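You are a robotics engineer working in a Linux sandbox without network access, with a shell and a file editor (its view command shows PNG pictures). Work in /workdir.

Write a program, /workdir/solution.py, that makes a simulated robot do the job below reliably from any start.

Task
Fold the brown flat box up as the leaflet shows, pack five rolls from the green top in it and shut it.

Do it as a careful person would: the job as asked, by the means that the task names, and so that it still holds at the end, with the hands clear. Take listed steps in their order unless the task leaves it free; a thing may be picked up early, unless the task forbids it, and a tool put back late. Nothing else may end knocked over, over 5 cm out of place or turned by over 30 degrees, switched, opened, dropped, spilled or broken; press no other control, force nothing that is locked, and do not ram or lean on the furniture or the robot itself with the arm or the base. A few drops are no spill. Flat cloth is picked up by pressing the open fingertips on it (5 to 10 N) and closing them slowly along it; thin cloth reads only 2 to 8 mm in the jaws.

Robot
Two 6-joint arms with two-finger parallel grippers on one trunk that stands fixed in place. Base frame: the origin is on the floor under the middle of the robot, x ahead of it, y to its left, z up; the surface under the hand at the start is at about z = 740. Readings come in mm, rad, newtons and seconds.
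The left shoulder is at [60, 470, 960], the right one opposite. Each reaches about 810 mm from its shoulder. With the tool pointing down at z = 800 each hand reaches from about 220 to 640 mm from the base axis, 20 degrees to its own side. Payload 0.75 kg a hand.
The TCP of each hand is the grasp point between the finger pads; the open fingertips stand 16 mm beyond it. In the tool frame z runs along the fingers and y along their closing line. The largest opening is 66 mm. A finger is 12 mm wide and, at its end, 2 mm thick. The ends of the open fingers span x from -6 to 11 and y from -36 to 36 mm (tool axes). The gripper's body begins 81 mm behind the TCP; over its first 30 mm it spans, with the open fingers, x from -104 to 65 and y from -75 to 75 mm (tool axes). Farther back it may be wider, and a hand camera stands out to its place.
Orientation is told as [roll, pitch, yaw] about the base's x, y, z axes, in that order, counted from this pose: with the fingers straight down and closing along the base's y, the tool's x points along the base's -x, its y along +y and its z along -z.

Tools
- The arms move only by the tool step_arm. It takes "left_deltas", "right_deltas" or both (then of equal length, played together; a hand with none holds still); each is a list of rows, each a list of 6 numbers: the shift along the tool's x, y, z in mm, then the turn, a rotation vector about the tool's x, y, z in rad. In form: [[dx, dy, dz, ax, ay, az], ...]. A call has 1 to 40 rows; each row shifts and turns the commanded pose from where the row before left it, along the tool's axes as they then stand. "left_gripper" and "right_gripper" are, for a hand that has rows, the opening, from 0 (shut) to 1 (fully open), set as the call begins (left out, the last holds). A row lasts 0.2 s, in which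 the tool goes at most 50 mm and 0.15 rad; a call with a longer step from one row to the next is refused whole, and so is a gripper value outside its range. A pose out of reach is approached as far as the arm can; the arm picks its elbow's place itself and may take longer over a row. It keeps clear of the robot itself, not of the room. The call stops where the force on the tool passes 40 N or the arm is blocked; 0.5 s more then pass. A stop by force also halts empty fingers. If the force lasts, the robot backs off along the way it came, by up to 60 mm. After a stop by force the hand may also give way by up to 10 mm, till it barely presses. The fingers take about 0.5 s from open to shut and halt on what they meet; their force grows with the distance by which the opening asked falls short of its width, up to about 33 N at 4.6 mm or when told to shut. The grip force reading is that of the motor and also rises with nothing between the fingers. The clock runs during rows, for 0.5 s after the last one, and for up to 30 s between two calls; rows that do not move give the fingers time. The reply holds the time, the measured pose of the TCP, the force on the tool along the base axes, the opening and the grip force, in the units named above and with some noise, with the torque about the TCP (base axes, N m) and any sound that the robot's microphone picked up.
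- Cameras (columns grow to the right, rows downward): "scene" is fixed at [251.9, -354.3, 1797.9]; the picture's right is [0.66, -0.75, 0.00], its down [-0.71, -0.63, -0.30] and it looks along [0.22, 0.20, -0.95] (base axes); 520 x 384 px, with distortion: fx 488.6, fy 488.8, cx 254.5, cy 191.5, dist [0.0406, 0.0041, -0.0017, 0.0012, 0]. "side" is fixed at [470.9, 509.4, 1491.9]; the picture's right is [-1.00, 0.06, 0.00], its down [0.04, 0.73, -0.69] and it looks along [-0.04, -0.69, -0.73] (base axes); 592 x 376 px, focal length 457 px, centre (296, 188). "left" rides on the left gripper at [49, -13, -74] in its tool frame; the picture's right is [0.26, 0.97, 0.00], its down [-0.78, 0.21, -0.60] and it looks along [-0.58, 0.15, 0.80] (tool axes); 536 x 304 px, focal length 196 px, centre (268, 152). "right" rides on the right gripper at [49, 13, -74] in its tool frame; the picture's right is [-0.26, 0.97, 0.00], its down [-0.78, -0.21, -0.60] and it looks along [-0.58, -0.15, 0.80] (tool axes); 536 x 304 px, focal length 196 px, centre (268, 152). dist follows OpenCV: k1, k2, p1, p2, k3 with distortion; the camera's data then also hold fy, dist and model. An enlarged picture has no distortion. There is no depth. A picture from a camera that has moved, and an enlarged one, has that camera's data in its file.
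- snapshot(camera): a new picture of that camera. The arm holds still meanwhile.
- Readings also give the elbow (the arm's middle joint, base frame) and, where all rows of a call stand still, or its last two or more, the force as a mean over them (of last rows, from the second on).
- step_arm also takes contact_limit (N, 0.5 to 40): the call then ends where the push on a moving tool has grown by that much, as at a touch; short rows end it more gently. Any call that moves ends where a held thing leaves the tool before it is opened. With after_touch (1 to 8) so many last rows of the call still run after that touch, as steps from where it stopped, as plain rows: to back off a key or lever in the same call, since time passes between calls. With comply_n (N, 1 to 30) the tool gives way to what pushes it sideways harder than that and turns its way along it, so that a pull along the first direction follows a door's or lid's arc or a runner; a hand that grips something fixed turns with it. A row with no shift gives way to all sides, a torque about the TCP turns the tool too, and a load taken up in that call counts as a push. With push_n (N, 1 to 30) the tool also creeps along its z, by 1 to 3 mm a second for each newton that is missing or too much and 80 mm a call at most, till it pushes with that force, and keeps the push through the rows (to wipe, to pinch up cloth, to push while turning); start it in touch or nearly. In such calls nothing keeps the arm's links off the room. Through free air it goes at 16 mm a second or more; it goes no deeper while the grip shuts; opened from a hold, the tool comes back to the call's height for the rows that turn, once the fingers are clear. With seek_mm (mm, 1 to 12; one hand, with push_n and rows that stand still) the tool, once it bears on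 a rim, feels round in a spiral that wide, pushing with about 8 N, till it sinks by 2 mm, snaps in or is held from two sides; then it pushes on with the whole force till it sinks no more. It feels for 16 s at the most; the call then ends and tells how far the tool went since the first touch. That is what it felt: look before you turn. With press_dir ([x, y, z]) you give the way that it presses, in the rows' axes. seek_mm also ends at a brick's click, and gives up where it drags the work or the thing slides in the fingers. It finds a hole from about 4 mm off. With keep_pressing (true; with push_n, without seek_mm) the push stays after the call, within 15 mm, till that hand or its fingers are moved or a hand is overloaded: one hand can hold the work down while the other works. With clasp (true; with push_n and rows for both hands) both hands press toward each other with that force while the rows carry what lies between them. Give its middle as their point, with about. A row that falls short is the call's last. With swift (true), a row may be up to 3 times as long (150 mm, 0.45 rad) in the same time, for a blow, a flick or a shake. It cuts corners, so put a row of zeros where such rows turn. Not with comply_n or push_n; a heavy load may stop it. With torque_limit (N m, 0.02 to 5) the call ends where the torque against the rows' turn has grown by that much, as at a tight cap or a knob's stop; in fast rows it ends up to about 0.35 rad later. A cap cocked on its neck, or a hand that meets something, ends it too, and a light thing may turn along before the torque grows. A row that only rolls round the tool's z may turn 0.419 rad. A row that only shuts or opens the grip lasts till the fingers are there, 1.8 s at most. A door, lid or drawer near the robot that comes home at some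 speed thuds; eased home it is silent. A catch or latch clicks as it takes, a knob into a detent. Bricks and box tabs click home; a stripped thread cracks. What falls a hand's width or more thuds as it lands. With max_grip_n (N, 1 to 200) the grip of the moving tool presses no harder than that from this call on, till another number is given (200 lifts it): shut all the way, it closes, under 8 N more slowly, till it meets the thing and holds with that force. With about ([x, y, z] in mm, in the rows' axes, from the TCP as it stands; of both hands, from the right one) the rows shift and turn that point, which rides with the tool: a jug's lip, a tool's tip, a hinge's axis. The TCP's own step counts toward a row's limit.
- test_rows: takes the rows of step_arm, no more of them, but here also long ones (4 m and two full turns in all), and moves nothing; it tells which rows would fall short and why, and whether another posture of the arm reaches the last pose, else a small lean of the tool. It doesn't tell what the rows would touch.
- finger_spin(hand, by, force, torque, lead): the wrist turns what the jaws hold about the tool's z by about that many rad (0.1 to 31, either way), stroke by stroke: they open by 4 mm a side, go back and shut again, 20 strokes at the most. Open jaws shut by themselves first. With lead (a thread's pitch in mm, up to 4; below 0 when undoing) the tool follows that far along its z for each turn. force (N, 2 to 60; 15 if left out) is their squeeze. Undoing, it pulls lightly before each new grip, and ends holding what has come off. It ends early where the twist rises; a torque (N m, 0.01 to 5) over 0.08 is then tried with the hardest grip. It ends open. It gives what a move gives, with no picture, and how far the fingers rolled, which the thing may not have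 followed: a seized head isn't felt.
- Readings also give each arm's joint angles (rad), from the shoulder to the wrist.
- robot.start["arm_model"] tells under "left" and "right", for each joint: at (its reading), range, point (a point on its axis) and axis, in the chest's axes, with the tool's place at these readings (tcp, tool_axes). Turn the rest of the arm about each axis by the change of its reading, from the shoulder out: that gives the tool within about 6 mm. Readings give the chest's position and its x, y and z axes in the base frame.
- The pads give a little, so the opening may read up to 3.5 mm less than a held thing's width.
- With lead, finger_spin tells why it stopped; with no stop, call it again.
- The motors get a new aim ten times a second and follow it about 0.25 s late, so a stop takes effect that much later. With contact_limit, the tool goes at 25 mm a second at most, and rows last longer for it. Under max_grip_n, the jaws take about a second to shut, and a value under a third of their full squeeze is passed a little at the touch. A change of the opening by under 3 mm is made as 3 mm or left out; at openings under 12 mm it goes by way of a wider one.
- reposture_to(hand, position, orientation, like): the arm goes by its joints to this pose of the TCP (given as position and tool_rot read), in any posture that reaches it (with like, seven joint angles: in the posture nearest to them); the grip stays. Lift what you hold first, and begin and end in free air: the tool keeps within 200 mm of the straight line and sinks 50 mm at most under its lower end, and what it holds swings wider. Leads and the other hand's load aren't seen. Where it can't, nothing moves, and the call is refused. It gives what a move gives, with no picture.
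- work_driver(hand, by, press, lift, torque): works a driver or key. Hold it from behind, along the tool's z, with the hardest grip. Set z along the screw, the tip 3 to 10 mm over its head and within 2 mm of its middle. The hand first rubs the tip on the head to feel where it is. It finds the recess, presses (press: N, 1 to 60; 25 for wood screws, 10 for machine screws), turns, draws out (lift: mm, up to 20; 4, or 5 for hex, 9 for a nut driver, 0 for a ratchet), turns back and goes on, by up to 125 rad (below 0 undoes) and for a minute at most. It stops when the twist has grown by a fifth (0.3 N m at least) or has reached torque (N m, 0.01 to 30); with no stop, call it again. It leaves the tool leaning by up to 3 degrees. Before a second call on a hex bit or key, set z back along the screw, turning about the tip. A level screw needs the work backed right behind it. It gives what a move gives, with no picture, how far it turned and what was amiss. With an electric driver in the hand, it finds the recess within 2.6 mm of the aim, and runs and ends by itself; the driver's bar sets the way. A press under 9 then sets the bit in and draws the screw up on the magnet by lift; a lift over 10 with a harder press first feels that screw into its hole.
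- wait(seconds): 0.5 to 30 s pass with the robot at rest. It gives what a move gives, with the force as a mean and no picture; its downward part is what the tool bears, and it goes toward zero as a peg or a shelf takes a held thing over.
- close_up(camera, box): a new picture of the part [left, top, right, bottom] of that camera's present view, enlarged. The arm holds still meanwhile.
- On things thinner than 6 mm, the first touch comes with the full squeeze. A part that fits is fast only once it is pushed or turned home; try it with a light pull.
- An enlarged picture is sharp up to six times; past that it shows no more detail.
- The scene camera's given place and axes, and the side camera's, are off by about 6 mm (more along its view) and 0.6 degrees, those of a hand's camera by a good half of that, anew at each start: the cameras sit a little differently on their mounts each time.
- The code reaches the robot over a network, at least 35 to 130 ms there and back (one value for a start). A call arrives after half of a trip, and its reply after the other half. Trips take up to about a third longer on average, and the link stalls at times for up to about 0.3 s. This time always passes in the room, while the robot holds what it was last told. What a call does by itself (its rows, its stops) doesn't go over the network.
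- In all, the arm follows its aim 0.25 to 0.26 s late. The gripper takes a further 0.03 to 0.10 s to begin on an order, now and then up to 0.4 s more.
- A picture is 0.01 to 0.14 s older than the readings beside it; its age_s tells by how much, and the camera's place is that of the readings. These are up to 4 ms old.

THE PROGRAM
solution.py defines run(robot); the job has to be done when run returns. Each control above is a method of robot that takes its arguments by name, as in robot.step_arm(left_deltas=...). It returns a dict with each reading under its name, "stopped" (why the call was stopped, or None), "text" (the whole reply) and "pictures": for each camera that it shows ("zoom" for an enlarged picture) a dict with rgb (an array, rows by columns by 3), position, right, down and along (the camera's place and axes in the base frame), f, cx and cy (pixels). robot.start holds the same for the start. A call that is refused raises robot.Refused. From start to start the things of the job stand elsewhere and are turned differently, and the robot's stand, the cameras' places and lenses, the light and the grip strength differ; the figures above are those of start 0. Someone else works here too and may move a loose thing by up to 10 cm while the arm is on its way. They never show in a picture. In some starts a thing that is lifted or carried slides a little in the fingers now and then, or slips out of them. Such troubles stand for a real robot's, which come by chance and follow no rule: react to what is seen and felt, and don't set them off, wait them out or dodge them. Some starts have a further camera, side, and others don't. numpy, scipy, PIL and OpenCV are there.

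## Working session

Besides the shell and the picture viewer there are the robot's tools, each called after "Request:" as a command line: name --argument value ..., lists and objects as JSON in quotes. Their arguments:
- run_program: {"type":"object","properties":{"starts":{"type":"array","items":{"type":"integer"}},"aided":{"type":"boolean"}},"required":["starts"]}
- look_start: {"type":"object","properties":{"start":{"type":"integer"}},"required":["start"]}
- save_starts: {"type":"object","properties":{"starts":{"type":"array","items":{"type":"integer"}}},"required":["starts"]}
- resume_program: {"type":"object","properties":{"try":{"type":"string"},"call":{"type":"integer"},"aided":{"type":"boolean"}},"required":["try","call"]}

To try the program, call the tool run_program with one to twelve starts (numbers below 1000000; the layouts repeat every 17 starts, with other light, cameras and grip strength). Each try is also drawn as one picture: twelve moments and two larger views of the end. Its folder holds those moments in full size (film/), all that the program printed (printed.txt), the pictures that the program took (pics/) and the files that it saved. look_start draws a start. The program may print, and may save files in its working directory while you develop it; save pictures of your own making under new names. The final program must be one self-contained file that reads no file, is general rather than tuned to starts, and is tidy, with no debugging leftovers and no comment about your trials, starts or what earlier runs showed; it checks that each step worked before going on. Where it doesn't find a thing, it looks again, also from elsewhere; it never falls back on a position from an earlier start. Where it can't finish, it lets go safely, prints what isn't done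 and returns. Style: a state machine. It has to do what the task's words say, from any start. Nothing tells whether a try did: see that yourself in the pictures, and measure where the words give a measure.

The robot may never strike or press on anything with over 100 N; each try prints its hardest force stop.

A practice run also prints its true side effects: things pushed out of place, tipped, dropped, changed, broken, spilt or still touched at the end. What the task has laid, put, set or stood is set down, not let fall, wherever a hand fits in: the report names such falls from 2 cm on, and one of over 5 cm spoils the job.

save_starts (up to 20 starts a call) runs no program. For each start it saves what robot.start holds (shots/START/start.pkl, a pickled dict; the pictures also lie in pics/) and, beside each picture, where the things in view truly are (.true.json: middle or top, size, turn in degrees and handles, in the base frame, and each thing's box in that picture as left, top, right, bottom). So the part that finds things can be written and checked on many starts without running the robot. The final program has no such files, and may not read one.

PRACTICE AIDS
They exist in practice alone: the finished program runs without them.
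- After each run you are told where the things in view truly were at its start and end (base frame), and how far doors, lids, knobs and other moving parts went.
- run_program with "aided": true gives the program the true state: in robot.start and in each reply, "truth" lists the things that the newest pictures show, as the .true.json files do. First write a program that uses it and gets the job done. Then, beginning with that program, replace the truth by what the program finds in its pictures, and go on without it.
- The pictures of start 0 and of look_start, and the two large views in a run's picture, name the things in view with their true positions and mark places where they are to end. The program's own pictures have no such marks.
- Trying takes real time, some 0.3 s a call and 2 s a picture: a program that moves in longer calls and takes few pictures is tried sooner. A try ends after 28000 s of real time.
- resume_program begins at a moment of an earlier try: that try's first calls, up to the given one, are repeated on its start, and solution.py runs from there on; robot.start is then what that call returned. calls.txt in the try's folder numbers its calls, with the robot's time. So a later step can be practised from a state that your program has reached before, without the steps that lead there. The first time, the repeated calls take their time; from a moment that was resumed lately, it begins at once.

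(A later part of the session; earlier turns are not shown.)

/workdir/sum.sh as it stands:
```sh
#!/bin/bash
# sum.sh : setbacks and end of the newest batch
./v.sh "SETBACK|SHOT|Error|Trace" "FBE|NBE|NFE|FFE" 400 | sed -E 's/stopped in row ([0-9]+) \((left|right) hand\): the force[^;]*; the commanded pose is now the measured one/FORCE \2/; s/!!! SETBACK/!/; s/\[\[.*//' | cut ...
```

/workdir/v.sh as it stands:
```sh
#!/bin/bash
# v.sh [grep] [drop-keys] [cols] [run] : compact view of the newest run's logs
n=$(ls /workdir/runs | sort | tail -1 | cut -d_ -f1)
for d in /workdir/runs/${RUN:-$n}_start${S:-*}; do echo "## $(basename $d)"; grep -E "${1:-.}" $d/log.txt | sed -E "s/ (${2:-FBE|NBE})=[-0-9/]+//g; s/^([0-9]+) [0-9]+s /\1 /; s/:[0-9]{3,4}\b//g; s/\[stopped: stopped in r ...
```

Request:
run_program --starts '[244,255,256,257,258,259,260,261,262,263]' --aided true

```text
start 244: the program ran to its end; ended at 1352 s after 835 calls; force stops 0; side effects: none; picture: runs/138_start244/film.png
truly, at the start (base frame, mm): brown flat box middle [450.0, -174.0, 741.0], turned 171.0 degrees; roll middle [397.0, 75.0, 750.0], turned -90.0 degrees; brown flat box inside top [449.0, -176.0, 743.0], turned 171.0 degrees; roll middle [610.0, 74.0, 750.0], turned 110.0 degrees; roll middle [544.0, 189.0, 750.0], turned 81.0 degrees; roll middle [440.0, 222.0, 750.0], turned -47.0 degrees; roll middle [495.0, 76.0, 750.0], turned 17.0 degrees; brown flat box right side middle [318.0, -153.0, 741.0], turned to 0.0 degrees (shut 90.0, open 0.0); brown flat box right front ear middle [335.0, -47.0, 741.0], turned to -0.0 degrees (shut 90.0, open 0.0); brown flat box front wall middle [467.0, -68.0, 741.0], turned to -0.0 degrees (shut 90.0, open 0.0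); brown flat box right back ear middle [301.0, -259.0, 741.0], turned to 0.0 degrees (shut 90.0, open 0.0); brown flat box inner wall middle [476.0, -9.0, 741.0], turned to -0.0 degrees (shut 90.0, open 0.0); brown flat box wall top middle [472.0, -38.0, 741.0], turned to -0.0 degrees (shut 90.0, open 0.0); brown flat box back wall middle [432.0, -281.0, 741.0], turned to -0.0 degrees (shut 90.0, open 0.0); brown flat box left side middle [581.0, -196.0, 741.0], turned to 0.0 degrees (shut 90.0, open 0.0); brown flat box right lid wing middle [294.0, -367.0, 741.0], turned to 0.0 degrees (shut 90.0, open 0.0)
truly, at the end (base frame, mm): brown flat box middle [399.0, 40.0, 741.0], turned 179.0 degrees; roll middle [447.0, -2.0, 753.0], turned -12.0 degrees; brown flat box inside top [399.0, 38.0, 743.0], turned 179.0 degrees; roll middle [400.0, 35.0, 753.0], turned 170.0 degrees; roll middle [450.0, 77.0, 753.0], turned -131.0 degrees; roll middle [351.0, -3.0, 753.0], turned -103.0 degrees; roll middle [356.0, 78.0, 753.0], turned 22.0 degrees; hinge pin middle [439.0, 622.0, 759.0], turned -90.0 degrees; hinge pin middle [477.0, 622.0, 759.0], turned -90.0 degrees; hinge pin middle [515.0, 622.0, 759.0], turned -90.0 degrees; pin rest middle [495.0, 625.0, 750.0], turned -90.0 degrees; brown flat box wall top middle [401.0, 118.0, 795.0], turned to 83.1 degrees (shut 90.0, open 0.0); brown flat box right front ear middle [323.0, 120.0, 768.0], turned to 89.6 degrees (shut 90.0, open 0.0); hinge pin middle [553.0, 622.0, 759.0], turned -90.0 degrees; brown flat box front wall middle [401.0, 122.0, 768.0], turned to 89.5 degrees (shut 90.0, open 0.0); brown flat box inner wall middle [401.0, 115.0, 769.0], turned to 96.1 degrees (shut 90.0, open 0.0)
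truly, parts that move: brown flat box right side turns from 90 (shut) to 0 (open) degrees: 0 at the start, 0 to 137.6 on the way, 89.7 at the end; brown flat box right front ear turns from 90 (shut) to 0 (open) degrees: -0 at the start, -6.4 to 167.3 on the way, 89.6 at the end; brown flat box front wall turns from 90 (shut) to 0 (open) degrees: -0 at the start, -0.5 to 90.9 on the way, 89.5 at the end; brown flat box right back ear turns from 90 (shut) to 0 (open) degrees: 0 at the start, -6.4 to 171.9 on the way, 90.3 at the end; brown flat box inner wall turns from 90 (shut) to 0 (open) degrees: -0 at the start, -1.3 to 108.4 on the way, 96.1 at the end; brown flat box wall top turns from 90 (shut) to 0 (open) degrees: -0 at the start, -0.1 to 98 on the way, 83.1 at the end; brown flat box back wall turns from 90 (shut) to 0 (open) degrees: -0 at the start, -0.4 to 90.5 on the way, 88.1 at the end; brown flat box left side turns from 90 (shut) to 0 (open) degrees: 0 at the start, 0 to 141.9 on the way, 89.7 at the end

start 255: the program ran to its end; ended at 1405 s after 904 calls; force stops 0; side effects: none; picture: runs/138_start255/film.png
truly, at the start (base frame, mm): brown flat box middle [449.0, -232.0, 741.0], turned -158.0 degrees; roll middle [477.0, 123.0, 750.0], turned 84.0 degrees; brown flat box inside top [450.0, -234.0, 743.0], turned -158.0 degrees; roll middle [327.0, 9.0, 750.0], turned -101.0 degrees; roll middle [566.0, 121.0, 750.0], turned 94.0 degrees; roll middle [440.0, 27.0, 750.0], turned 35.0 degrees; roll middle [355.0, 140.0, 750.0], turned -27.0 degrees; brown flat box right side middle [325.0, -282.0, 741.0], turned to 0.0 degrees (shut 90.0, open 0.0); brown flat box right front ear middle [285.0, -182.0, 741.0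], turned to -0.0 degrees (shut 90.0, open 0.0); brown flat box front wall middle [409.0, -132.0, 741.0], turned to -0.0 degrees (shut 90.0, open 0.0); brown flat box inner wall middle [387.0, -77.0, 741.0], turned to -0.0 degrees (shut 90.0, open 0.0); brown flat box wall top middle [398.0, -104.0, 741.0], turned to -0.0 degrees (shut 90.0, open 0.0); brown flat box right back ear middle [365.0, -381.0, 741.0], turned to 0.0 degrees (shut 90.0, open 0.0); brown flat box back wall middle [489.0, -333.0, 741.0], turned to -0.0 degrees (shut 90.0, open 0.0); brown flat box left front ear middle [532.0, -83.0, 741.0], turned to -0.0 degrees (shut 90.0, open 0.0); brown flat box left side middle [573.0, -183.0, 741.0], turned to 0.0 degrees (shut 90.0, open 0.0)
truly, at the end (base frame, mm): brown flat box middle [399.0, 65.0, 741.0], turned -179.0 degrees; roll middle [446.0, 103.0, 753.0], turned -67.0 degrees; brown flat box inside top [399.0, 63.0, 743.0], turned -179.0 degrees; roll middle [446.0, 19.0, 753.0], turned 34.0 degrees; roll middle [350.0, 102.0, 753.0], turned -4.0 degrees; roll middle [401.0, 62.0, 753.0], turned -42.0 degrees; brown flat box wall top middle [398.0, 144.0, 795.0], turned to 80.0 degrees (shut 90.0, open 0.0); brown flat box right front ear middle [321.0, 143.0, 768.0], turned to 89.6 degrees (shut 90.0, open 0.0); brown flat box front wall middle [398.0, 147.0, 768.0], turned to 89.6 degrees (shut 90.0, open 0.0); brown flat box inner wall middle [398.0, 140.0, 770.0], turned to 99.1 degrees (shut 90.0, open 0.0); brown flat box lid flap middle [398.0, 135.0, 769.0], turned to 86.1 degrees (shut 90.0, open 0.0); brown flat box left front ear middle [475.0, 144.0, 768.0], turned to 89.6 degrees (shut 90.0, open 0.0); brown flat box right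 side middle [292.0, 64.0, 768.0], turned to 89.6 degrees (shut 90.0, open 0.0); brown flat box right lid wing middle [297.0, 60.0, 772.0], turned to 89.3 degrees (shut 90.0, open 0.0); brown flat box lid middle [399.0, 58.0, 793.0], turned to 93.7 degrees (shut 90.0, open 0.0)
truly, parts that move: brown flat box right side turns from 90 (shut) to 0 (open) degrees: 0 at the start, 0 to 143.6 on the way, 89.6 at the end; brown flat box right front ear turns from 90 (shut) to 0 (open) degrees: -0 at the start, -19.7 to 168 on the way, 89.6 at the end; brown flat box front wall turns from 90 (shut) to 0 (open) degrees: -0 at the start, -0.3 to 91 on the way, 89.6 at the end; brown flat box inner wall turns from 90 (shut) to 0 (open) degrees: -0 at the start, -1.6 to 110 on the way, 99.1 at the end; brown flat box wall top turns from 90 (shut) to 0 (open) degrees: -0 at the start, -0.1 to 98.5 on the way, 80 at the end; brown flat box right back ear turns from 90 (shut) to 0 (open) degrees: 0 at the start, -19.7 to 169.4 on the way, 89.7 at the end; brown flat box back wall turns from 90 (shut) to 0 (open) degrees: -0 at the start, -0.4 to 90.5 on the way, 87.6 at the end; brown flat box left front ear turns from 90 (shut) to 0 (open) degrees: -0 at the start, -15.1 to 169.7 on the way, 89.6 at the end

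start 256: the program ran to its end; ended at 1364 s after 901 calls; force stops 0; side effects: none; picture: runs/138_start256/film.png
truly, at the start (base frame, mm): brown flat box middle [531.0, -317.0, 741.0], turned 179.0 degrees; roll middle [351.0, 13.0, 750.0], turned -102.0 degrees; brown flat box inside top [531.0, -319.0, 743.0], turned 179.0 degrees; roll middle [556.0, 134.0, 750.0], turned 54.0 degrees; roll middle [578.0, -17.0, 750.0], turned 122.0 degrees; roll middle [490.0, -44.0, 750.0], turned -22.0 degrees; roll middle [433.0, 121.0, 750.0], turned -58.0 degrees; brown flat box right side middle [398.0, -314.0, 741.0], turned to 0.0 degrees (shut 90.0, open 0.0); brown flat box right front ear middle [401.0, -207.0, 741.0], turned to -0.0 degrees (shut 90.0, open 0.0); brown flat box right back ear middle [396.0, -422.0, 741.0], turned to 0.0 degrees (shut 90.0, open 0.0); brown flat box front wall middle [534.0, -209.0, 741.0], turned to -0.0 degrees (shut 90.0, open 0.0); brown flat box wall top middle [534.0, -179.0, 741.0], turned to -0.0 degrees (shut 90.0, open 0.0); brown flat box inner wall middle [535.0, -150.0, 741.0], turned to -0.0 degrees (shut 90.0, open 0.0); brown flat box back wall middle [529.0, -425.0, 741.0], turned to -0.0 degrees (shut 90.0, open 0.0); brown flat box right lid wing middle [405.0, -529.0, 741.0], turned to 0.0 degrees (shut 90.0, open 0.0)
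truly, at the end (base frame, mm): brown flat box middle [401.0, 70.0, 741.0], turned -179.0 degrees; roll middle [353.0, 26.0, 753.0], turned -4.0 degrees; brown flat box inside top [401.0, 68.0, 743.0], turned -179.0 degrees; roll middle [401.0, 70.0, 753.0], turned -21.0 degrees; roll middle [448.0, 105.0, 753.0], turned -134.0 degrees; roll middle [449.0, 29.0, 753.0], turned 101.0 degrees; roll middle [351.0, 106.0, 753.0], turned -59.0 degrees; hinge pin middle [439.0, 572.0, 759.0], turned -90.0 degrees; hinge pin middle [477.0, 572.0, 759.0], turned -90.0 degrees; hinge pin middle [515.0, 572.0, 759.0], turned -90.0 degrees; pin rest middle [495.0, 575.0, 750.0], turned -90.0 degrees; brown flat box wall top middle [399.0, 148.0, 796.0], turned to 72.6 degrees (shut 90.0, open 0.0); brown flat box right front ear middle [322.0, 147.0, 768.0], turned to 89.6 degrees (shut 90.0, open 0.0); hinge pin middle [553.0, 572.0, 759.0], turned -90.0 degrees; brown flat box front wall middle [399.0, 152.0, 768.0], turned to 89.8 degrees (shut 90.0, open 0.0); brown flat box inner wall middle [399.0, 145.0, 770.0], turned to 106.3 degrees (shut 90.0, open 0.0)
truly, parts that move: brown flat box right side turns from 90 (shut) to 0 (open) degrees: 0 at the start, 0 to 138.9 on the way, 89.6 at the end; brown flat box right front ear turns from 90 (shut) to 0 (open) degrees: -0 at the start, -9.1 to 169.3 on the way, 89.6 at the end; brown flat box right back ear turns from 90 (shut) to 0 (open) degrees: 0 at the start, -9.1 to 167.1 on the way, 89.7 at the end; brown flat box front wall turns from 90 (shut) to 0 (open) degrees: -0 at the start, -1.4 to 91.5 on the way, 89.8 at the end; brown flat box wall top turns from 90 (shut) to 0 (open) degrees: -0 at the start, -0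 to 80 on the way, 72.6 at the end; brown flat box inner wall turns from 90 (shut) to 0 (open) degrees: -0 at the start, -0 to 121.7 on the way, 106.3 at the end; brown flat box back wall turns from 90 (shut) to 0 (open) degrees: -0 at the start, -0.3 to 90.5 on the way, 87.3 at the end; brown flat box right lid wing turns from 90 (shut) to 0 (open) degrees: 0 at the start, 0 to 166.5 on the way, 89.5 at the end

start 257: the program ran to its end; ended at 1362 s after 858 calls; force stops 0; side effects: none; picture: runs/138_start257/film.png
truly, at the start (base frame, mm): brown flat box middle [435.0, -249.0, 741.0], turned 179.0 degrees; roll middle [347.0, 76.0, 750.0], turned -33.0 degrees; brown flat box inside top [435.0, -250.0, 743.0], turned 179.0 degrees; roll middle [310.0, -24.0, 750.0], turned -65.0 degrees; roll middle [440.0, -20.0, 750.0], turned 10.0 degrees; roll middle [447.0, 82.0, 750.0], turned 29.0 degrees; roll middle [556.0, 22.0, 750.0], turned 82.0 degrees; brown flat box front wall middle [437.0, -140.0, 741.0], turned to -0.0 degrees (shut 90.0, open 0.0); brown flat box right front ear middle [304.0, -139.0, 741.0], turned to -0.0 degrees (shut 90.0, open 0.0); brown flat box right side middle [302.0, -246.0, 741.0], turned to 0.0 degrees (shut 90.0, open 0.0); brown flat box wall top middle [438.0, -111.0, 741.0], turned to -0.0 degrees (shut 90.0, open 0.0); brown flat box inner wall middle [438.0, -81.0, 741.0], turned to -0.0 degrees (shut 90.0, open 0.0); brown flat box back wall middle [433.0, -357.0, 741.0], turned to -0.0 degrees (shut 90.0, open 0.0); brown flat box right back ear middle [300.0, -354.0, 741.0], turned to 0.0 degrees (shut 90.0, open 0.0); brown flat box left front ear middle [570.0, -144.0, 741.0],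 turned to -0.0 degrees (shut 90.0, open 0.0); brown flat box left side middle [568.0, -251.0, 741.0], turned to 0.0 degrees (shut 90.0, open 0.0)
truly, at the end (base frame, mm): brown flat box middle [404.0, 66.0, 741.0], turned -178.0 degrees; roll middle [450.0, 103.0, 753.0], turned -11.0 degrees; brown flat box inside top [404.0, 64.0, 743.0], turned -178.0 degrees; roll middle [452.0, 24.0, 753.0], turned -67.0 degrees; roll middle [357.0, 21.0, 753.0], turned 52.0 degrees; roll middle [357.0, 103.0, 753.0], turned -9.0 degrees; roll middle [404.0, 62.0, 753.0], turned -6.0 degrees; hinge pin middle [389.0, 522.0, 759.0], turned -90.0 degrees; hinge pin middle [427.0, 522.0, 759.0], turned -90.0 degrees; hinge pin middle [465.0, 522.0, 759.0], turned -90.0 degrees; pin rest middle [445.0, 525.0, 750.0], turned -90.0 degrees; brown flat box wall top middle [401.0, 144.0, 795.0], turned to 81.0 degrees (shut 90.0, open 0.0); brown flat box right front ear middle [324.0, 142.0, 768.0], turned to 89.6 degrees (shut 90.0, open 0.0); brown flat box front wall middle [401.0, 148.0, 768.0], turned to 89.5 degrees (shut 90.0, open 0.0); brown flat box inner wall middle [401.0, 141.0, 770.0], turned to 98.1 degrees (shut 90.0, open 0.0); brown flat box lid flap middle [401.0, 136.0, 767.0], turned to 85.8 degrees (shut 90.0, open 0.0)
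truly, parts that move: brown flat box front wall turns from 90 (shut) to 0 (open) degrees: -0 at the start, -0.2 to 90.6 on the way, 89.5 at the end; brown flat box right front ear turns from 90 (shut) to 0 (open) degrees: -0 at the start, -6.9 to 168.5 on the way, 89.6 at the end; brown flat box right side turns from 90 (shut) to 0 (open) degrees: 0 at the start, 0 to 138 on the way, 89.6 at the end; brown flat box wall top turns from 90 (shut) to 0 (open) degrees: -0 at the start, -0.1 to 98 on the way, 81 at the end; brown flat box inner wall turns from 90 (shut) to 0 (open) degrees: -0 at the start, -1.4 to 110.8 on the way, 98.1 at the end; brown flat box back wall turns from 90 (shut) to 0 (open) degrees: -0 at the start, -0.2 to 90.5 on the way, 87.4 at the end; brown flat box right back ear turns from 90 (shut) to 0 (open) degrees: 0 at the start, -6.9 to 168.8 on the way, 89.5 at the end; brown flat box left front ear turns from 90 (shut) to 0 (open) degrees: -0 at the start, -6.8 to 171.5 on the way, 89.6 at the end

start 258: the program ran to its end; ended at 1319 s after 861 calls; force stops 0; side effects: none; picture: runs/138_start258/film.png
truly, at the start (base frame, mm): brown flat box middle [439.0, -175.0, 741.0], turned -178.0 degrees; roll middle [385.0, 89.0, 750.0], turned -90.0 degrees; brown flat box inside top [439.0, -176.0, 743.0], turned -178.0 degrees; roll middle [476.0, 84.0, 750.0], turned 18.0 degrees; roll middle [625.0, 83.0, 750.0], turned 81.0 degrees; roll middle [556.0, 180.0, 750.0], turned 83.0 degrees; roll middle [418.0, 168.0, 750.0], turned -23.0 degrees; brown flat box right side middle [306.0, -179.0, 741.0], turned to 0.0 degrees (shut 90.0, open 0.0); brown flat box right front ear middle [303.0, -71.0,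 741.0], turned to -0.0 degrees (shut 90.0, open 0.0); brown flat box front wall middle [436.0, -66.0, 741.0], turned to -0.0 degrees (shut 90.0, open 0.0); brown flat box wall top middle [435.0, -37.0, 741.0], turned to -0.0 degrees (shut 90.0, open 0.0); brown flat box right back ear middle [309.0, -286.0, 741.0], turned to 0.0 degrees (shut 90.0, open 0.0); brown flat box inner wall middle [434.0, -7.0, 741.0], turned to -0.0 degrees (shut 90.0, open 0.0); brown flat box back wall middle [442.0, -283.0, 741.0], turned to -0.0 degrees (shut 90.0, open 0.0); brown flat box left side middle [572.0, -171.0, 741.0], turned to 0.0 degrees (shut 90.0, open 0.0); brown flat box left front ear middle [568.0, -63.0, 741.0], turned to -0.0 degrees (shut 90.0, open 0.0)
truly, at the end (base frame, mm): brown flat box middle [395.0, 24.0, 741.0], turned -179.0 degrees; roll middle [347.0, -24.0, 753.0], turned -143.0 degrees; brown flat box inside top [395.0, 22.0, 743.0], turned -179.0 degrees; roll middle [393.0, 20.0, 753.0], turned 142.0 degrees; roll middle [443.0, 60.0, 753.0], turned -15.0 degrees; roll middle [442.0, -21.0, 753.0], turned 15.0 degrees; roll middle [348.0, 58.0, 753.0], turned 23.0 degrees; hinge pin middle [439.0, 622.0, 759.0], turned -90.0 degrees; hinge pin middle [477.0, 622.0, 759.0], turned -90.0 degrees; hinge pin middle [515.0, 622.0, 759.0], turned -90.0 degrees; pin rest middle [495.0, 625.0, 750.0], turned -90.0 degrees; hinge pin middle [553.0, 622.0, 759.0], turned -90.0 degrees; brown flat box wall top middle [395.0, 102.0, 795.0], turned to 80.8 degrees (shut 90.0, open 0.0); brown flat box right front ear middle [317.0, 101.0, 768.0], turned to 89.6 degrees (shut 90.0, open 0.0); brown flat box front wall middle [395.0, 105.0, 768.0], turned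 to 89.5 degrees (shut 90.0, open 0.0); brown flat box inner wall middle [395.0, 98.0, 770.0], turned to 98.3 degrees (shut 90.0, open 0.0)
truly, parts that move: brown flat box right side turns from 90 (shut) to 0 (open) degrees: 0 at the start, 0 to 138 on the way, 89.6 at the end; brown flat box right front ear turns from 90 (shut) to 0 (open) degrees: -0 at the start, -6.9 to 168.7 on the way, 89.6 at the end; brown flat box front wall turns from 90 (shut) to 0 (open) degrees: -0 at the start, -0.2 to 91.1 on the way, 89.5 at the end; brown flat box wall top turns from 90 (shut) to 0 (open) degrees: -0 at the start, -0.1 to 98.5 on the way, 80.8 at the end; brown flat box right back ear turns from 90 (shut) to 0 (open) degrees: 0 at the start, -6.9 to 168.4 on the way, 89.7 at the end; brown flat box inner wall turns from 90 (shut) to 0 (open) degrees: -0 at the start, -1.6 to 111 on the way, 98.3 at the end; brown flat box back wall turns from 90 (shut) to 0 (open) degrees: -0 at the start, -0.9 to 90.5 on the way, 87.6 at the end; brown flat box left side turns from 90 (shut) to 0 (open) degrees: 0 at the start, 0 to 142.9 on the way, 89.3 at the end

start 259: the program ran to its end; ended at 1297 s after 851 calls; force stops 0; side effects: none; picture: runs/138_start259/film.png
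truly, at the start (base frame, mm): brown flat box middle [448.0, -245.0, 741.0], turned -153.0 degrees; roll middle [291.0, 26.0, 750.0], turned -94.0 degrees; brown flat box inside top [449.0, -246.0, 743.0], turned -153.0 degrees; roll middle [322.0, 142.0, 750.0], turned -15.0 degrees; roll middle [461.0, 38.0, 750.0], turned -16.0 degrees; roll middle [487.0, 123.0, 750.0], turned 118.0 degrees; roll middle [460.0, 256.0, 750.0], turned 69.0 degrees; brown flat box right front ear middle [281.0, -210.0, 741.0], turned to -0.0 degrees (shut 90.0, open 0.0); brown flat box wall top middle [385.0, -122.0, 741.0], turned to -0.0 degrees (shut 90.0, open 0.0); brown flat box front wall middle [399.0, -148.0, 741.0], turned to -0.0 degrees (shut 90.0, open 0.0); brown flat box inner wall middle [372.0, -96.0, 741.0], turned to -0.0 degrees (shut 90.0, open 0.0); brown flat box right side middle [330.0, -306.0, 741.0], turned to 0.0 degrees (shut 90.0, open 0.0); brown flat box left front ear middle [517.0, -88.0, 741.0], turned to -0.0 degrees (shut 90.0, open 0.0); brown flat box right back ear middle [379.0, -401.0, 741.0], turned to 0.0 degrees (shut 90.0, open 0.0); brown flat box left side middle [567.0, -184.0, 741.0], turned to 0.0 degrees (shut 90.0, open 0.0); brown flat box back wall middle [498.0, -341.0, 741.0], turned to -0.0 degrees (shut 90.0, open 0.0)
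truly, at the end (base frame, mm): brown flat box middle [411.0, 57.0, 741.0], turned -179.0 degrees; roll middle [411.0, 54.0, 753.0], turned 31.0 degrees; brown flat box inside top [411.0, 55.0, 743.0], turned -179.0 degrees; roll middle [459.0, 92.0, 753.0], turned 67.0 degrees; roll middle [458.0, 11.0, 753.0], turned -68.0 degrees; roll middle [362.0, 93.0, 753.0], turned -117.0 degrees; roll middle [362.0, 15.0, 753.0], turned 10.0 degrees; brown flat box wall top middle [410.0, 136.0, 795.0], turned to 81.6 degrees (shut 90.0, open 0.0); brown flat box right front ear middle [333.0, 135.0, 768.0], turned to 89.6 degrees (shut 90.0, open 0.0); pin rest middle [445.0, 675.0, 750.0], turned -90.0 degrees; brown flat box front wall middle [410.0, 139.0, 768.0], turned to 89.5 degrees (shut 90.0, open 0.0); brown flat box inner wall middle [410.0, 132.0, 769.0], turned to 97.6 degrees (shut 90.0, open 0.0); brown flat box lid flap middle [410.0, 127.0, 767.0], turned to 85.7 degrees (shut 90.0, open 0.0); brown flat box left front ear middle [487.0, 136.0, 768.0], turned to 89.6 degrees (shut 90.0, open 0.0); brown flat box right side middle [304.0, 56.0, 768.0], turned to 89.6 degrees (shut 90.0, open 0.0); brown flat box right lid wing middle [310.0, 52.0, 771.0], turned to 91.9 degrees (shut 90.0, open 0.0)
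truly, parts that move: brown flat box right front ear turns from 90 (shut) to 0 (open) degrees: -0 at the start, -2.6 to 170 on the way, 89.6 at the end; brown flat box wall top turns from 90 (shut) to 0 (open) degrees: -0 at the start, -0.1 to 98.5 on the way, 81.6 at the end; brown flat box front wall turns from 90 (shut) to 0 (open) degrees: -0 at the start, -0.2 to 90.5 on the way, 89.5 at the end; brown flat box inner wall turns from 90 (shut) to 0 (open) degrees: -0 at the start, -1.3 to 110.6 on the way, 97.6 at the end; brown flat box right side turns from 90 (shut) to 0 (open) degrees: 0 at the start, 0 to 135.1 on the way, 89.6 at the end; brown flat box left front ear turns from 90 (shut) to 0 (open) degrees: -0 at the start, -9.3 to 171.9 on the way, 89.6 at the end; brown flat box right back ear turns from 90 (shut) to 0 (open) degrees: 0 at the start, -2.6 to 169 on the way, 89.6 at the end; brown flat box left side turns from 90 (shut) to 0 (open) degrees: 0 at the start, 0 to 139.1 on the way, 88.9 at the end

start 260: the program ran to its end; ended at 1439 s after 927 calls; force stops 2, the hardest at 40 N; side effects: none; picture: runs/138_start260/film.png
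truly, at the start (base frame, mm): brown flat box middle [481.0, -305.0, 741.0], turned -163.0 degrees; roll middle [437.0, -16.0, 750.0], turned 14.0 degrees; brown flat box inside top [481.0, -306.0, 743.0], turned -163.0 degrees; roll middle [361.0, -34.0, 750.0], turned -86.0 degrees; roll middle [390.0, 119.0, 750.0], turned -11.0 degrees; roll middle [506.0, 76.0, 750.0], turned 55.0 degrees; roll middle [592.0, -81.0, 750.0], turned 110.0 degrees; brown flat box right side middle [353.0, -344.0, 741.0], turned to 0.0 degrees (shut 90.0, open 0.0); brown flat box front wall middle [449.0, -201.0, 741.0], turned to -0.0 degrees (shut 90.0, open 0.0); brown flat box right front ear middle [322.0, -241.0, 741.0], turned to -0.0 degrees (shut 90.0, open 0.0); brown flat box wall top middle [440.0, -172.0, 741.0], turned to -0.0 degrees (shut 90.0, open 0.0); brown flat box inner wall middle [431.0, -144.0, 741.0], turned to -0.0 degrees (shut 90.0, open 0.0); brown flat box back wall middle [512.0, -408.0, 741.0], turned to -0.0 degrees (shut 90.0, open 0.0); brown flat box right back ear middle [385.0, -446.0, 741.0], turned to 0.0 degrees (shut 90.0, open 0.0); brown flat box left side middle [608.0, -265.0, 741.0], turned to 0.0 degrees (shut 90.0, open 0.0); brown flat box left front ear middle [576.0, -163.0, 741.0], turned to -0.0 degrees (shut 90.0, open 0.0)
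truly, at the end (base frame, mm): brown flat box middle [400.0, 62.0, 741.0], turned -179.0 degrees; roll middle [351.0, 18.0, 753.0], turned -52.0 degrees; brown flat box inside top [400.0, 60.0, 743.0], turned -179.0 degrees; roll middle [447.0, 17.0, 753.0], turned 7.0 degrees; roll middle [447.0, 97.0, 753.0], turned -22.0 degrees; roll middle [352.0, 92.0, 753.0], turned -49.0 degrees; roll middle [401.0, 57.0, 753.0], turned 174.0 degrees; brown flat box wall top middle [399.0, 140.0, 795.0], turned to 81.2 degrees (shut 90.0, open 0.0); brown flat box right front ear middle [322.0, 139.0, 768.0], turned to 89.6 degrees (shut 90.0, open 0.0); brown flat box front wall middle [399.0, 144.0, 768.0], turned to 89.5 degrees (shut 90.0, open 0.0); brown flat box inner wall middle [399.0, 137.0, 769.0], turned to 97.9 degrees (shut 90.0, open 0.0); brown flat box lid flap middle [399.0, 132.0, 766.0], turned to 85.2 degrees (shut 90.0, open 0.0); brown flat box left front ear middle [476.0, 142.0, 768.0], turned to 89.6 degrees (shut 90.0, open 0.0); brown flat box right side middle [294.0, 60.0, 768.0], turned to 89.7 degrees (shut 90.0, open 0.0); brown flat box right lid wing middle [299.0, 56.0, 771.0], turned to 92.7 degrees (shut 90.0, open 0.0); brown flat box lid middle [400.0, 55.0, 791.0], turned to 94.6 degrees (shut 90.0, open 0.0)
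truly, parts that move: brown flat box right side turns from 90 (shut) to 0 (open) degrees: 0 at the start, 0 to 142.1 on the way, 89.7 at the end; brown flat box front wall turns from 90 (shut) to 0 (open) degrees: -0 at the start, -0.2 to 91.3 on the way, 89.5 at the end; brown flat box right front ear turns from 90 (shut) to 0 (open) degrees: -0 at the start, -15.8 to 168 on the way, 89.6 at the end; brown flat box wall top turns from 90 (shut) to 0 (open) degrees: -0 at the start, -0.1 to 98.6 on the way, 81.2 at the end; brown flat box inner wall turns from 90 (shut) to 0 (open) degrees: -0 at the start, -0.2 to 110.7 on the way, 97.9 at the end; brown flat box back wall turns from 90 (shut) to 0 (open) degrees: -0 at the start, -0.4 to 90.5 on the way, 87.6 at the end; brown flat box right back ear turns from 90 (shut) to 0 (open) degrees: 0 at the start, -15.8 to 169.2 on the way, 89.6 at the end; brown flat box left side turns from 90 (shut) to 0 (open) degrees: 0 at the start, 0 to 144 on the way, 89.2 at the end

start 261: the program ran to its end; ended at 1312 s after 860 calls; force stops 0; side effects: none; picture: runs/138_start261/film.png
truly, at the start (base frame, mm): brown flat box middle [450.0, -174.0, 741.0], turned 171.0 degrees; roll middle [397.0, 75.0, 750.0], turned -90.0 degrees; brown flat box inside top [449.0, -176.0, 743.0], turned 171.0 degrees; roll middle [610.0, 74.0, 750.0], turned 110.0 degrees; roll middle [544.0, 189.0, 750.0], turned 81.0 degrees; roll middle [440.0, 222.0, 750.0], turned -47.0 degrees; roll middle [495.0, 76.0, 750.0], turned 17.0 degrees; brown flat box right side middle [318.0, -153.0, 741.0], turned to 0.0 degrees (shut 90.0, open 0.0); brown flat box front wall middle [467.0, -68.0, 741.0], turned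 to -0.0 degrees (shut 90.0, open 0.0); brown flat box right front ear middle [335.0, -47.0, 741.0], turned to -0.0 degrees (shut 90.0, open 0.0); brown flat box back wall middle [432.0, -281.0, 741.0], turned to -0.0 degrees (shut 90.0, open 0.0); brown flat box right back ear middle [301.0, -259.0, 741.0], turned to 0.0 degrees (shut 90.0, open 0.0); brown flat box wall top middle [472.0, -38.0, 741.0], turned to -0.0 degrees (shut 90.0, open 0.0); brown flat box inner wall middle [476.0, -9.0, 741.0], turned to -0.0 degrees (shut 90.0, open 0.0); brown flat box left side middle [581.0, -196.0, 741.0], turned to 0.0 degrees (shut 90.0, open 0.0); brown flat box left front ear middle [598.0, -90.0, 741.0], turned to -0.0 degrees (shut 90.0, open 0.0)
truly, at the end (base frame, mm): brown flat box middle [394.0, 35.0, 741.0], turned -180.0 degrees; roll middle [442.0, -9.0, 753.0], turned -16.0 degrees; brown flat box inside top [394.0, 33.0, 743.0], turned -180.0 degrees; roll middle [441.0, 76.0, 753.0], turned 173.0 degrees; roll middle [346.0, 71.0, 753.0], turned -103.0 degrees; roll middle [397.0, 32.0, 753.0], turned 108.0 degrees; hinge pin middle [439.0, 622.0, 759.0], turned -90.0 degrees; hinge pin middle [477.0, 622.0, 759.0], turned -90.0 degrees; pin rest middle [495.0, 625.0, 750.0], turned -90.0 degrees; brown flat box wall top middle [394.0, 114.0, 795.0], turned to 81.8 degrees (shut 90.0, open 0.0); brown flat box front wall middle [393.0, 117.0, 768.0], turned to 89.5 degrees (shut 90.0, open 0.0); brown flat box inner wall middle [394.0, 110.0, 769.0], turned to 97.3 degrees (shut 90.0, open 0.0); brown flat box lid flap middle [394.0, 105.0, 767.0], turned to 85.5 degrees (shut 90.0, open 0.0); brown flat box left front ear middle [471.0, 114.0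, 768.0], turned to 89.6 degrees (shut 90.0, open 0.0)
truly, parts that move: brown flat box right side turns from 90 (shut) to 0 (open) degrees: 0 at the start, 0 to 140.1 on the way, 89.6 at the end; brown flat box front wall turns from 90 (shut) to 0 (open) degrees: -0 at the start, -0.2 to 91.8 on the way, 89.5 at the end; brown flat box right front ear turns from 90 (shut) to 0 (open) degrees: -0 at the start, -11.3 to 165.8 on the way, 89.6 at the end; brown flat box back wall turns from 90 (shut) to 0 (open) degrees: -0 at the start, -0.3 to 90.5 on the way, 87.8 at the end; brown flat box right back ear turns from 90 (shut) to 0 (open) degrees: 0 at the start, -11.3 to 167.7 on the way, 89.7 at the end; brown flat box wall top turns from 90 (shut) to 0 (open) degrees: -0 at the start, -0.1 to 98.5 on the way, 81.8 at the end; brown flat box inner wall turns from 90 (shut) to 0 (open) degrees: -0 at the start, -1.3 to 111.2 on the way, 97.3 at the end; brown flat box left side turns from 90 (shut) to 0 (open) degrees: 0 at the start, 0 to 142.2 on the way, 88.9 at the end

start 262: the program ran to its end; ended at 1341 s after 846 calls; force stops 0; side effects: none; picture: runs/138_start262/film.png
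truly, at the start (base frame, mm): brown flat box middle [447.0, -117.0, 741.0], turned 138.0 degrees; roll middle [539.0, 266.0, 750.0], turned 88.0 degrees; brown flat box inside top [446.0, -119.0, 743.0], turned 138.0 degrees; roll middle [321.0, 251.0, 750.0], turned -20.0 degrees; roll middle [431.0, 160.0, 750.0], turned -4.0 degrees; roll middle [559.0, 164.0, 750.0], turned 111.0 degrees; roll middle [328.0, 173.0, 750.0], turned -90.0 degrees; brown flat box right back ear middle [276.0, -108.0, 741.0], turned to 0.0 degrees (shut 90.0, open 0.0); brown flat box right side middle [349.0, -28.0, 741.0], turned to 0.0 degrees (shut 90.0, open 0.0); brown flat box right lid wing middle [212.0, -194.0, 741.0], turned to 0.0 degrees (shut 90.0, open 0.0); brown flat box back wall middle [374.0, -198.0, 741.0], turned to -0.0 degrees (shut 90.0, open 0.0); brown flat box right front ear middle [421.0, 52.0, 741.0], turned to -0.0 degrees (shut 90.0, open 0.0); brown flat box lid middle [305.0, -274.0, 741.0], turned to -0.0 degrees (shut 90.0, open 0.0); brown flat box front wall middle [520.0, -37.0, 741.0], turned to -0.0 degrees (shut 90.0, open 0.0); brown flat box wall top middle [540.0, -15.0, 741.0], turned to -0.0 degrees (shut 90.0, open 0.0); brown flat box lid flap middle [239.0, -347.0, 741.0], turned to 0.0 degrees (shut 90.0, open 0.0)
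truly, at the end (base frame, mm): brown flat box middle [396.0, 28.0, 741.0], turned -179.0 degrees; roll middle [348.0, -17.0, 753.0], turned 164.0 degrees; brown flat box inside top [396.0, 26.0, 743.0], turned -179.0 degrees; roll middle [348.0, 65.0, 753.0], turned -55.0 degrees; roll middle [446.0, -16.0, 753.0], turned -60.0 degrees; roll middle [445.0, 66.0, 753.0], turned -67.0 degrees; roll middle [397.0, 20.0, 753.0], turned 117.0 degrees; brown flat box wall top middle [395.0, 106.0, 795.0], turned to 82.5 degrees (shut 90.0, open 0.0); brown flat box right front ear middle [317.0, 105.0, 768.0], turned to 89.6 degrees (shut 90.0, open 0.0); brown flat box front wall middle [395.0, 109.0, 768.0], turned to 89.5 degrees (shut 90.0, open 0.0); brown flat box inner wall middle [395.0, 102.0, 769.0], turned to 96.6 degrees (shut 90.0, open 0.0); brown flat box lid flap middle [395.0, 98.0, 767.0], turned to 85.5 degrees (shut 90.0, open 0.0); brown flat box left front ear middle [472.0, 107.0, 768.0], turned to 89.6 degrees (shut 90.0, open 0.0)
truly, parts that move: brown flat box right back ear turns from 90 (shut) to 0 (open) degrees: 0 at the start, -3.2 to 168.2 on the way, 89.7 at the end; brown flat box right side turns from 90 (shut) to 0 (open) degrees: 0 at the start, 0 to 136.1 on the way, 89.6 at the end; brown flat box right lid wing turns from 90 (shut) to 0 (open) degrees: 0 at the start, 0 to 165.9 on the way, 91.1 at the end; brown flat box back wall turns from 90 (shut) to 0 (open) degrees: -0 at the start, -0.3 to 90.5 on the way, 87.7 at the end; brown flat box right front ear turns from 90 (shut) to 0 (open) degrees: -0 at the start, -3.2 to 167.3 on the way, 89.6 at the end; brown flat box lid turns from 90 (shut) to 0 (open) degrees: -0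 at the start, -1.4 to 94.3 on the way, 94.3 at the end; brown flat box front wall turns from 90 (shut) to 0 (open) degrees: -0 at the start, -1.6 to 91 on the way, 89.5 at the end; brown flat box wall top turns from 90 (shut) to 0 (open) degrees: -0 at the start, -0.1 to 98.5 on the way, 82.5 at the end

start 263: the program ran to its end; ended at 1427 s after 899 calls; force stops 0; side effects: none; picture: runs/138_start263/film.png
truly, at the start (base frame, mm): brown flat box middle [388.0, -252.0, 741.0], turned -178.0 degrees; roll middle [541.0, 21.0, 750.0], turned 78.0 degrees; brown flat box inside top [388.0, -254.0, 743.0], turned -178.0 degrees; roll middle [358.0, 151.0, 750.0], turned -65.0 degrees; roll middle [452.0, 35.0, 750.0], turned -12.0 degrees; roll middle [493.0, 163.0, 750.0], turned 92.0 degrees; roll middle [309.0, 36.0, 750.0], turned -82.0 degrees; brown flat box front wall middle [384.0, -144.0, 741.0], turned to -0.0 degrees (shut 90.0, open 0.0); brown flat box right side middle [255.0, -257.0, 741.0], turned to 0.0 degrees (shut 90.0, open 0.0); brown flat box wall top middle [383.0, -114.0, 741.0], turned to -0.0 degrees (shut 90.0, open 0.0); brown flat box inner wall middle [382.0, -85.0, 741.0], turned to -0.0 degrees (shut 90.0, open 0.0); brown flat box right front ear middle [251.0, -149.0, 741.0], turned to -0.0 degrees (shut 90.0, open 0.0); brown flat box back wall middle [392.0, -360.0, 741.0], turned to -0.0 degrees (shut 90.0, open 0.0); brown flat box left side middle [521.0, -247.0, 741.0], turned to 0.0 degrees (shut 90.0, open 0.0); brown flat box right back ear middle [259.0, -364.0, 741.0], turned to 0.0 degrees (shut 90.0, open 0.0); brown flat box left front ear middle [517.0, -140.0, 741.0], turned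 to -0.0 degrees (shut 90.0, open 0.0)
truly, at the end (base frame, mm): brown flat box middle [396.0, 40.0, 741.0], turned -179.0 degrees; roll middle [392.0, 35.0, 753.0], turned 126.0 degrees; brown flat box inside top [396.0, 39.0, 743.0], turned -179.0 degrees; roll middle [346.0, -6.0, 753.0], turned -116.0 degrees; roll middle [441.0, 77.0, 753.0], turned -114.0 degrees; roll middle [441.0, -4.0, 753.0], turned -68.0 degrees; roll middle [346.0, 77.0, 753.0], turned 37.0 degrees; hinge pin middle [389.0, 572.0, 759.0], turned -90.0 degrees; hinge pin middle [427.0, 572.0, 759.0], turned -90.0 degrees; hinge pin middle [465.0, 572.0, 759.0], turned -90.0 degrees; pin rest middle [445.0, 575.0, 750.0], turned -90.0 degrees; hinge pin middle [503.0, 572.0, 759.0], turned -90.0 degrees; brown flat box wall top middle [394.0, 119.0, 795.0], turned to 79.7 degrees (shut 90.0, open 0.0); brown flat box right front ear middle [316.0, 117.0, 768.0], turned to 89.6 degrees (shut 90.0, open 0.0); brown flat box front wall middle [394.0, 122.0, 768.0], turned to 89.6 degrees (shut 90.0, open 0.0); brown flat box inner wall middle [394.0, 115.0, 770.0], turned to 99.4 degrees (shut 90.0, open 0.0)
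truly, parts that move: brown flat box front wall turns from 90 (shut) to 0 (open) degrees: -0 at the start, -1.3 to 92 on the way, 89.6 at the end; brown flat box right side turns from 90 (shut) to 0 (open) degrees: 0 at the start, 0 to 135.1 on the way, 89.4 at the end; brown flat box wall top turns from 90 (shut) to 0 (open) degrees: -0 at the start, -0.1 to 97.8 on the way, 79.7 at the end; brown flat box inner wall turns from 90 (shut) to 0 (open) degrees: -0 at the start, -1.5 to 109.9 on the way, 99.4 at the end; brown flat box right front ear turns from 90 (shut) to 0 (open) degrees: -0 at the start, -1.6 to 165.8 on the way, 89.6 at the end; brown flat box back wall turns from 90 (shut) to 0 (open) degrees: -0 at the start, -0.5 to 90.5 on the way, 89.6 at the end; brown flat box left side turns from 90 (shut) to 0 (open) degrees: 0 at the start, 0 to 139.8 on the way, 88.8 at the end; brown flat box right back ear turns from 90 (shut) to 0 (open) degrees: 0 at the start, -1.6 to 170.7 on the way, 89.6 at the end
```

```bash
cd /workdir; ./sum.sh
```

```text
## 138_start244
SHOT end front=90 inner=96 rim=83 box 399 40 -1 
## 138_start255
SHOT end front=90 inner=99 NS=90 NW=89 rim=80 tuck=86 box 399 65 1 
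## 138_start256
SHOT end front=90 inner=106 rim=73 box 401 70 1 
## 138_start257
SHOT end front=90 inner=98 rim=81 tuck=86 box 404 66 2 
## 138_start258
! clear the roll is not in the jaws carry <- shift_roll <- put_aside <- clear
! lid_flaps the box does not look as expected observe <- look_from <- measure_flap <- fold_flap <- lid_flaps
SHOT end front=90 inner=98 rim=81 box 395 24 1 
## 138_start259
SHOT end front=90 inner=98 NS=90 NW=92 rim=82 tuck=86 box 411 57 1 
## 138_start260
! far_side the box does not look as expected observe <- look_from <- measure_flap <- fold_flap <- far_side
! lid_flaps FORCE right send <- push <- fold <- fold_flap <- lid_flaps
SHOT end front=90 inner=98 lid=95 NS=90 NW=93 rim=81 tuck=85 box 400 62 1 
## 138_start261
SHOT end front=90 inner=97 rim=82 tuck=86 box 394 35 0 
## 138_start262
! pack the roll is not in the jaws carry <- pack
SHOT end front=90 inner=97 rim=82 tuck=86 box 396 28 1 
## 138_start263
! clear stopped in row 8 (left hand): the held thing left the tool; the commanded pose is now the measured one send <- move <- travel <- carry <- shift_roll <- put_aside 
SHOT end front=90 inner=99 rim=80 box 396 40 1 
```

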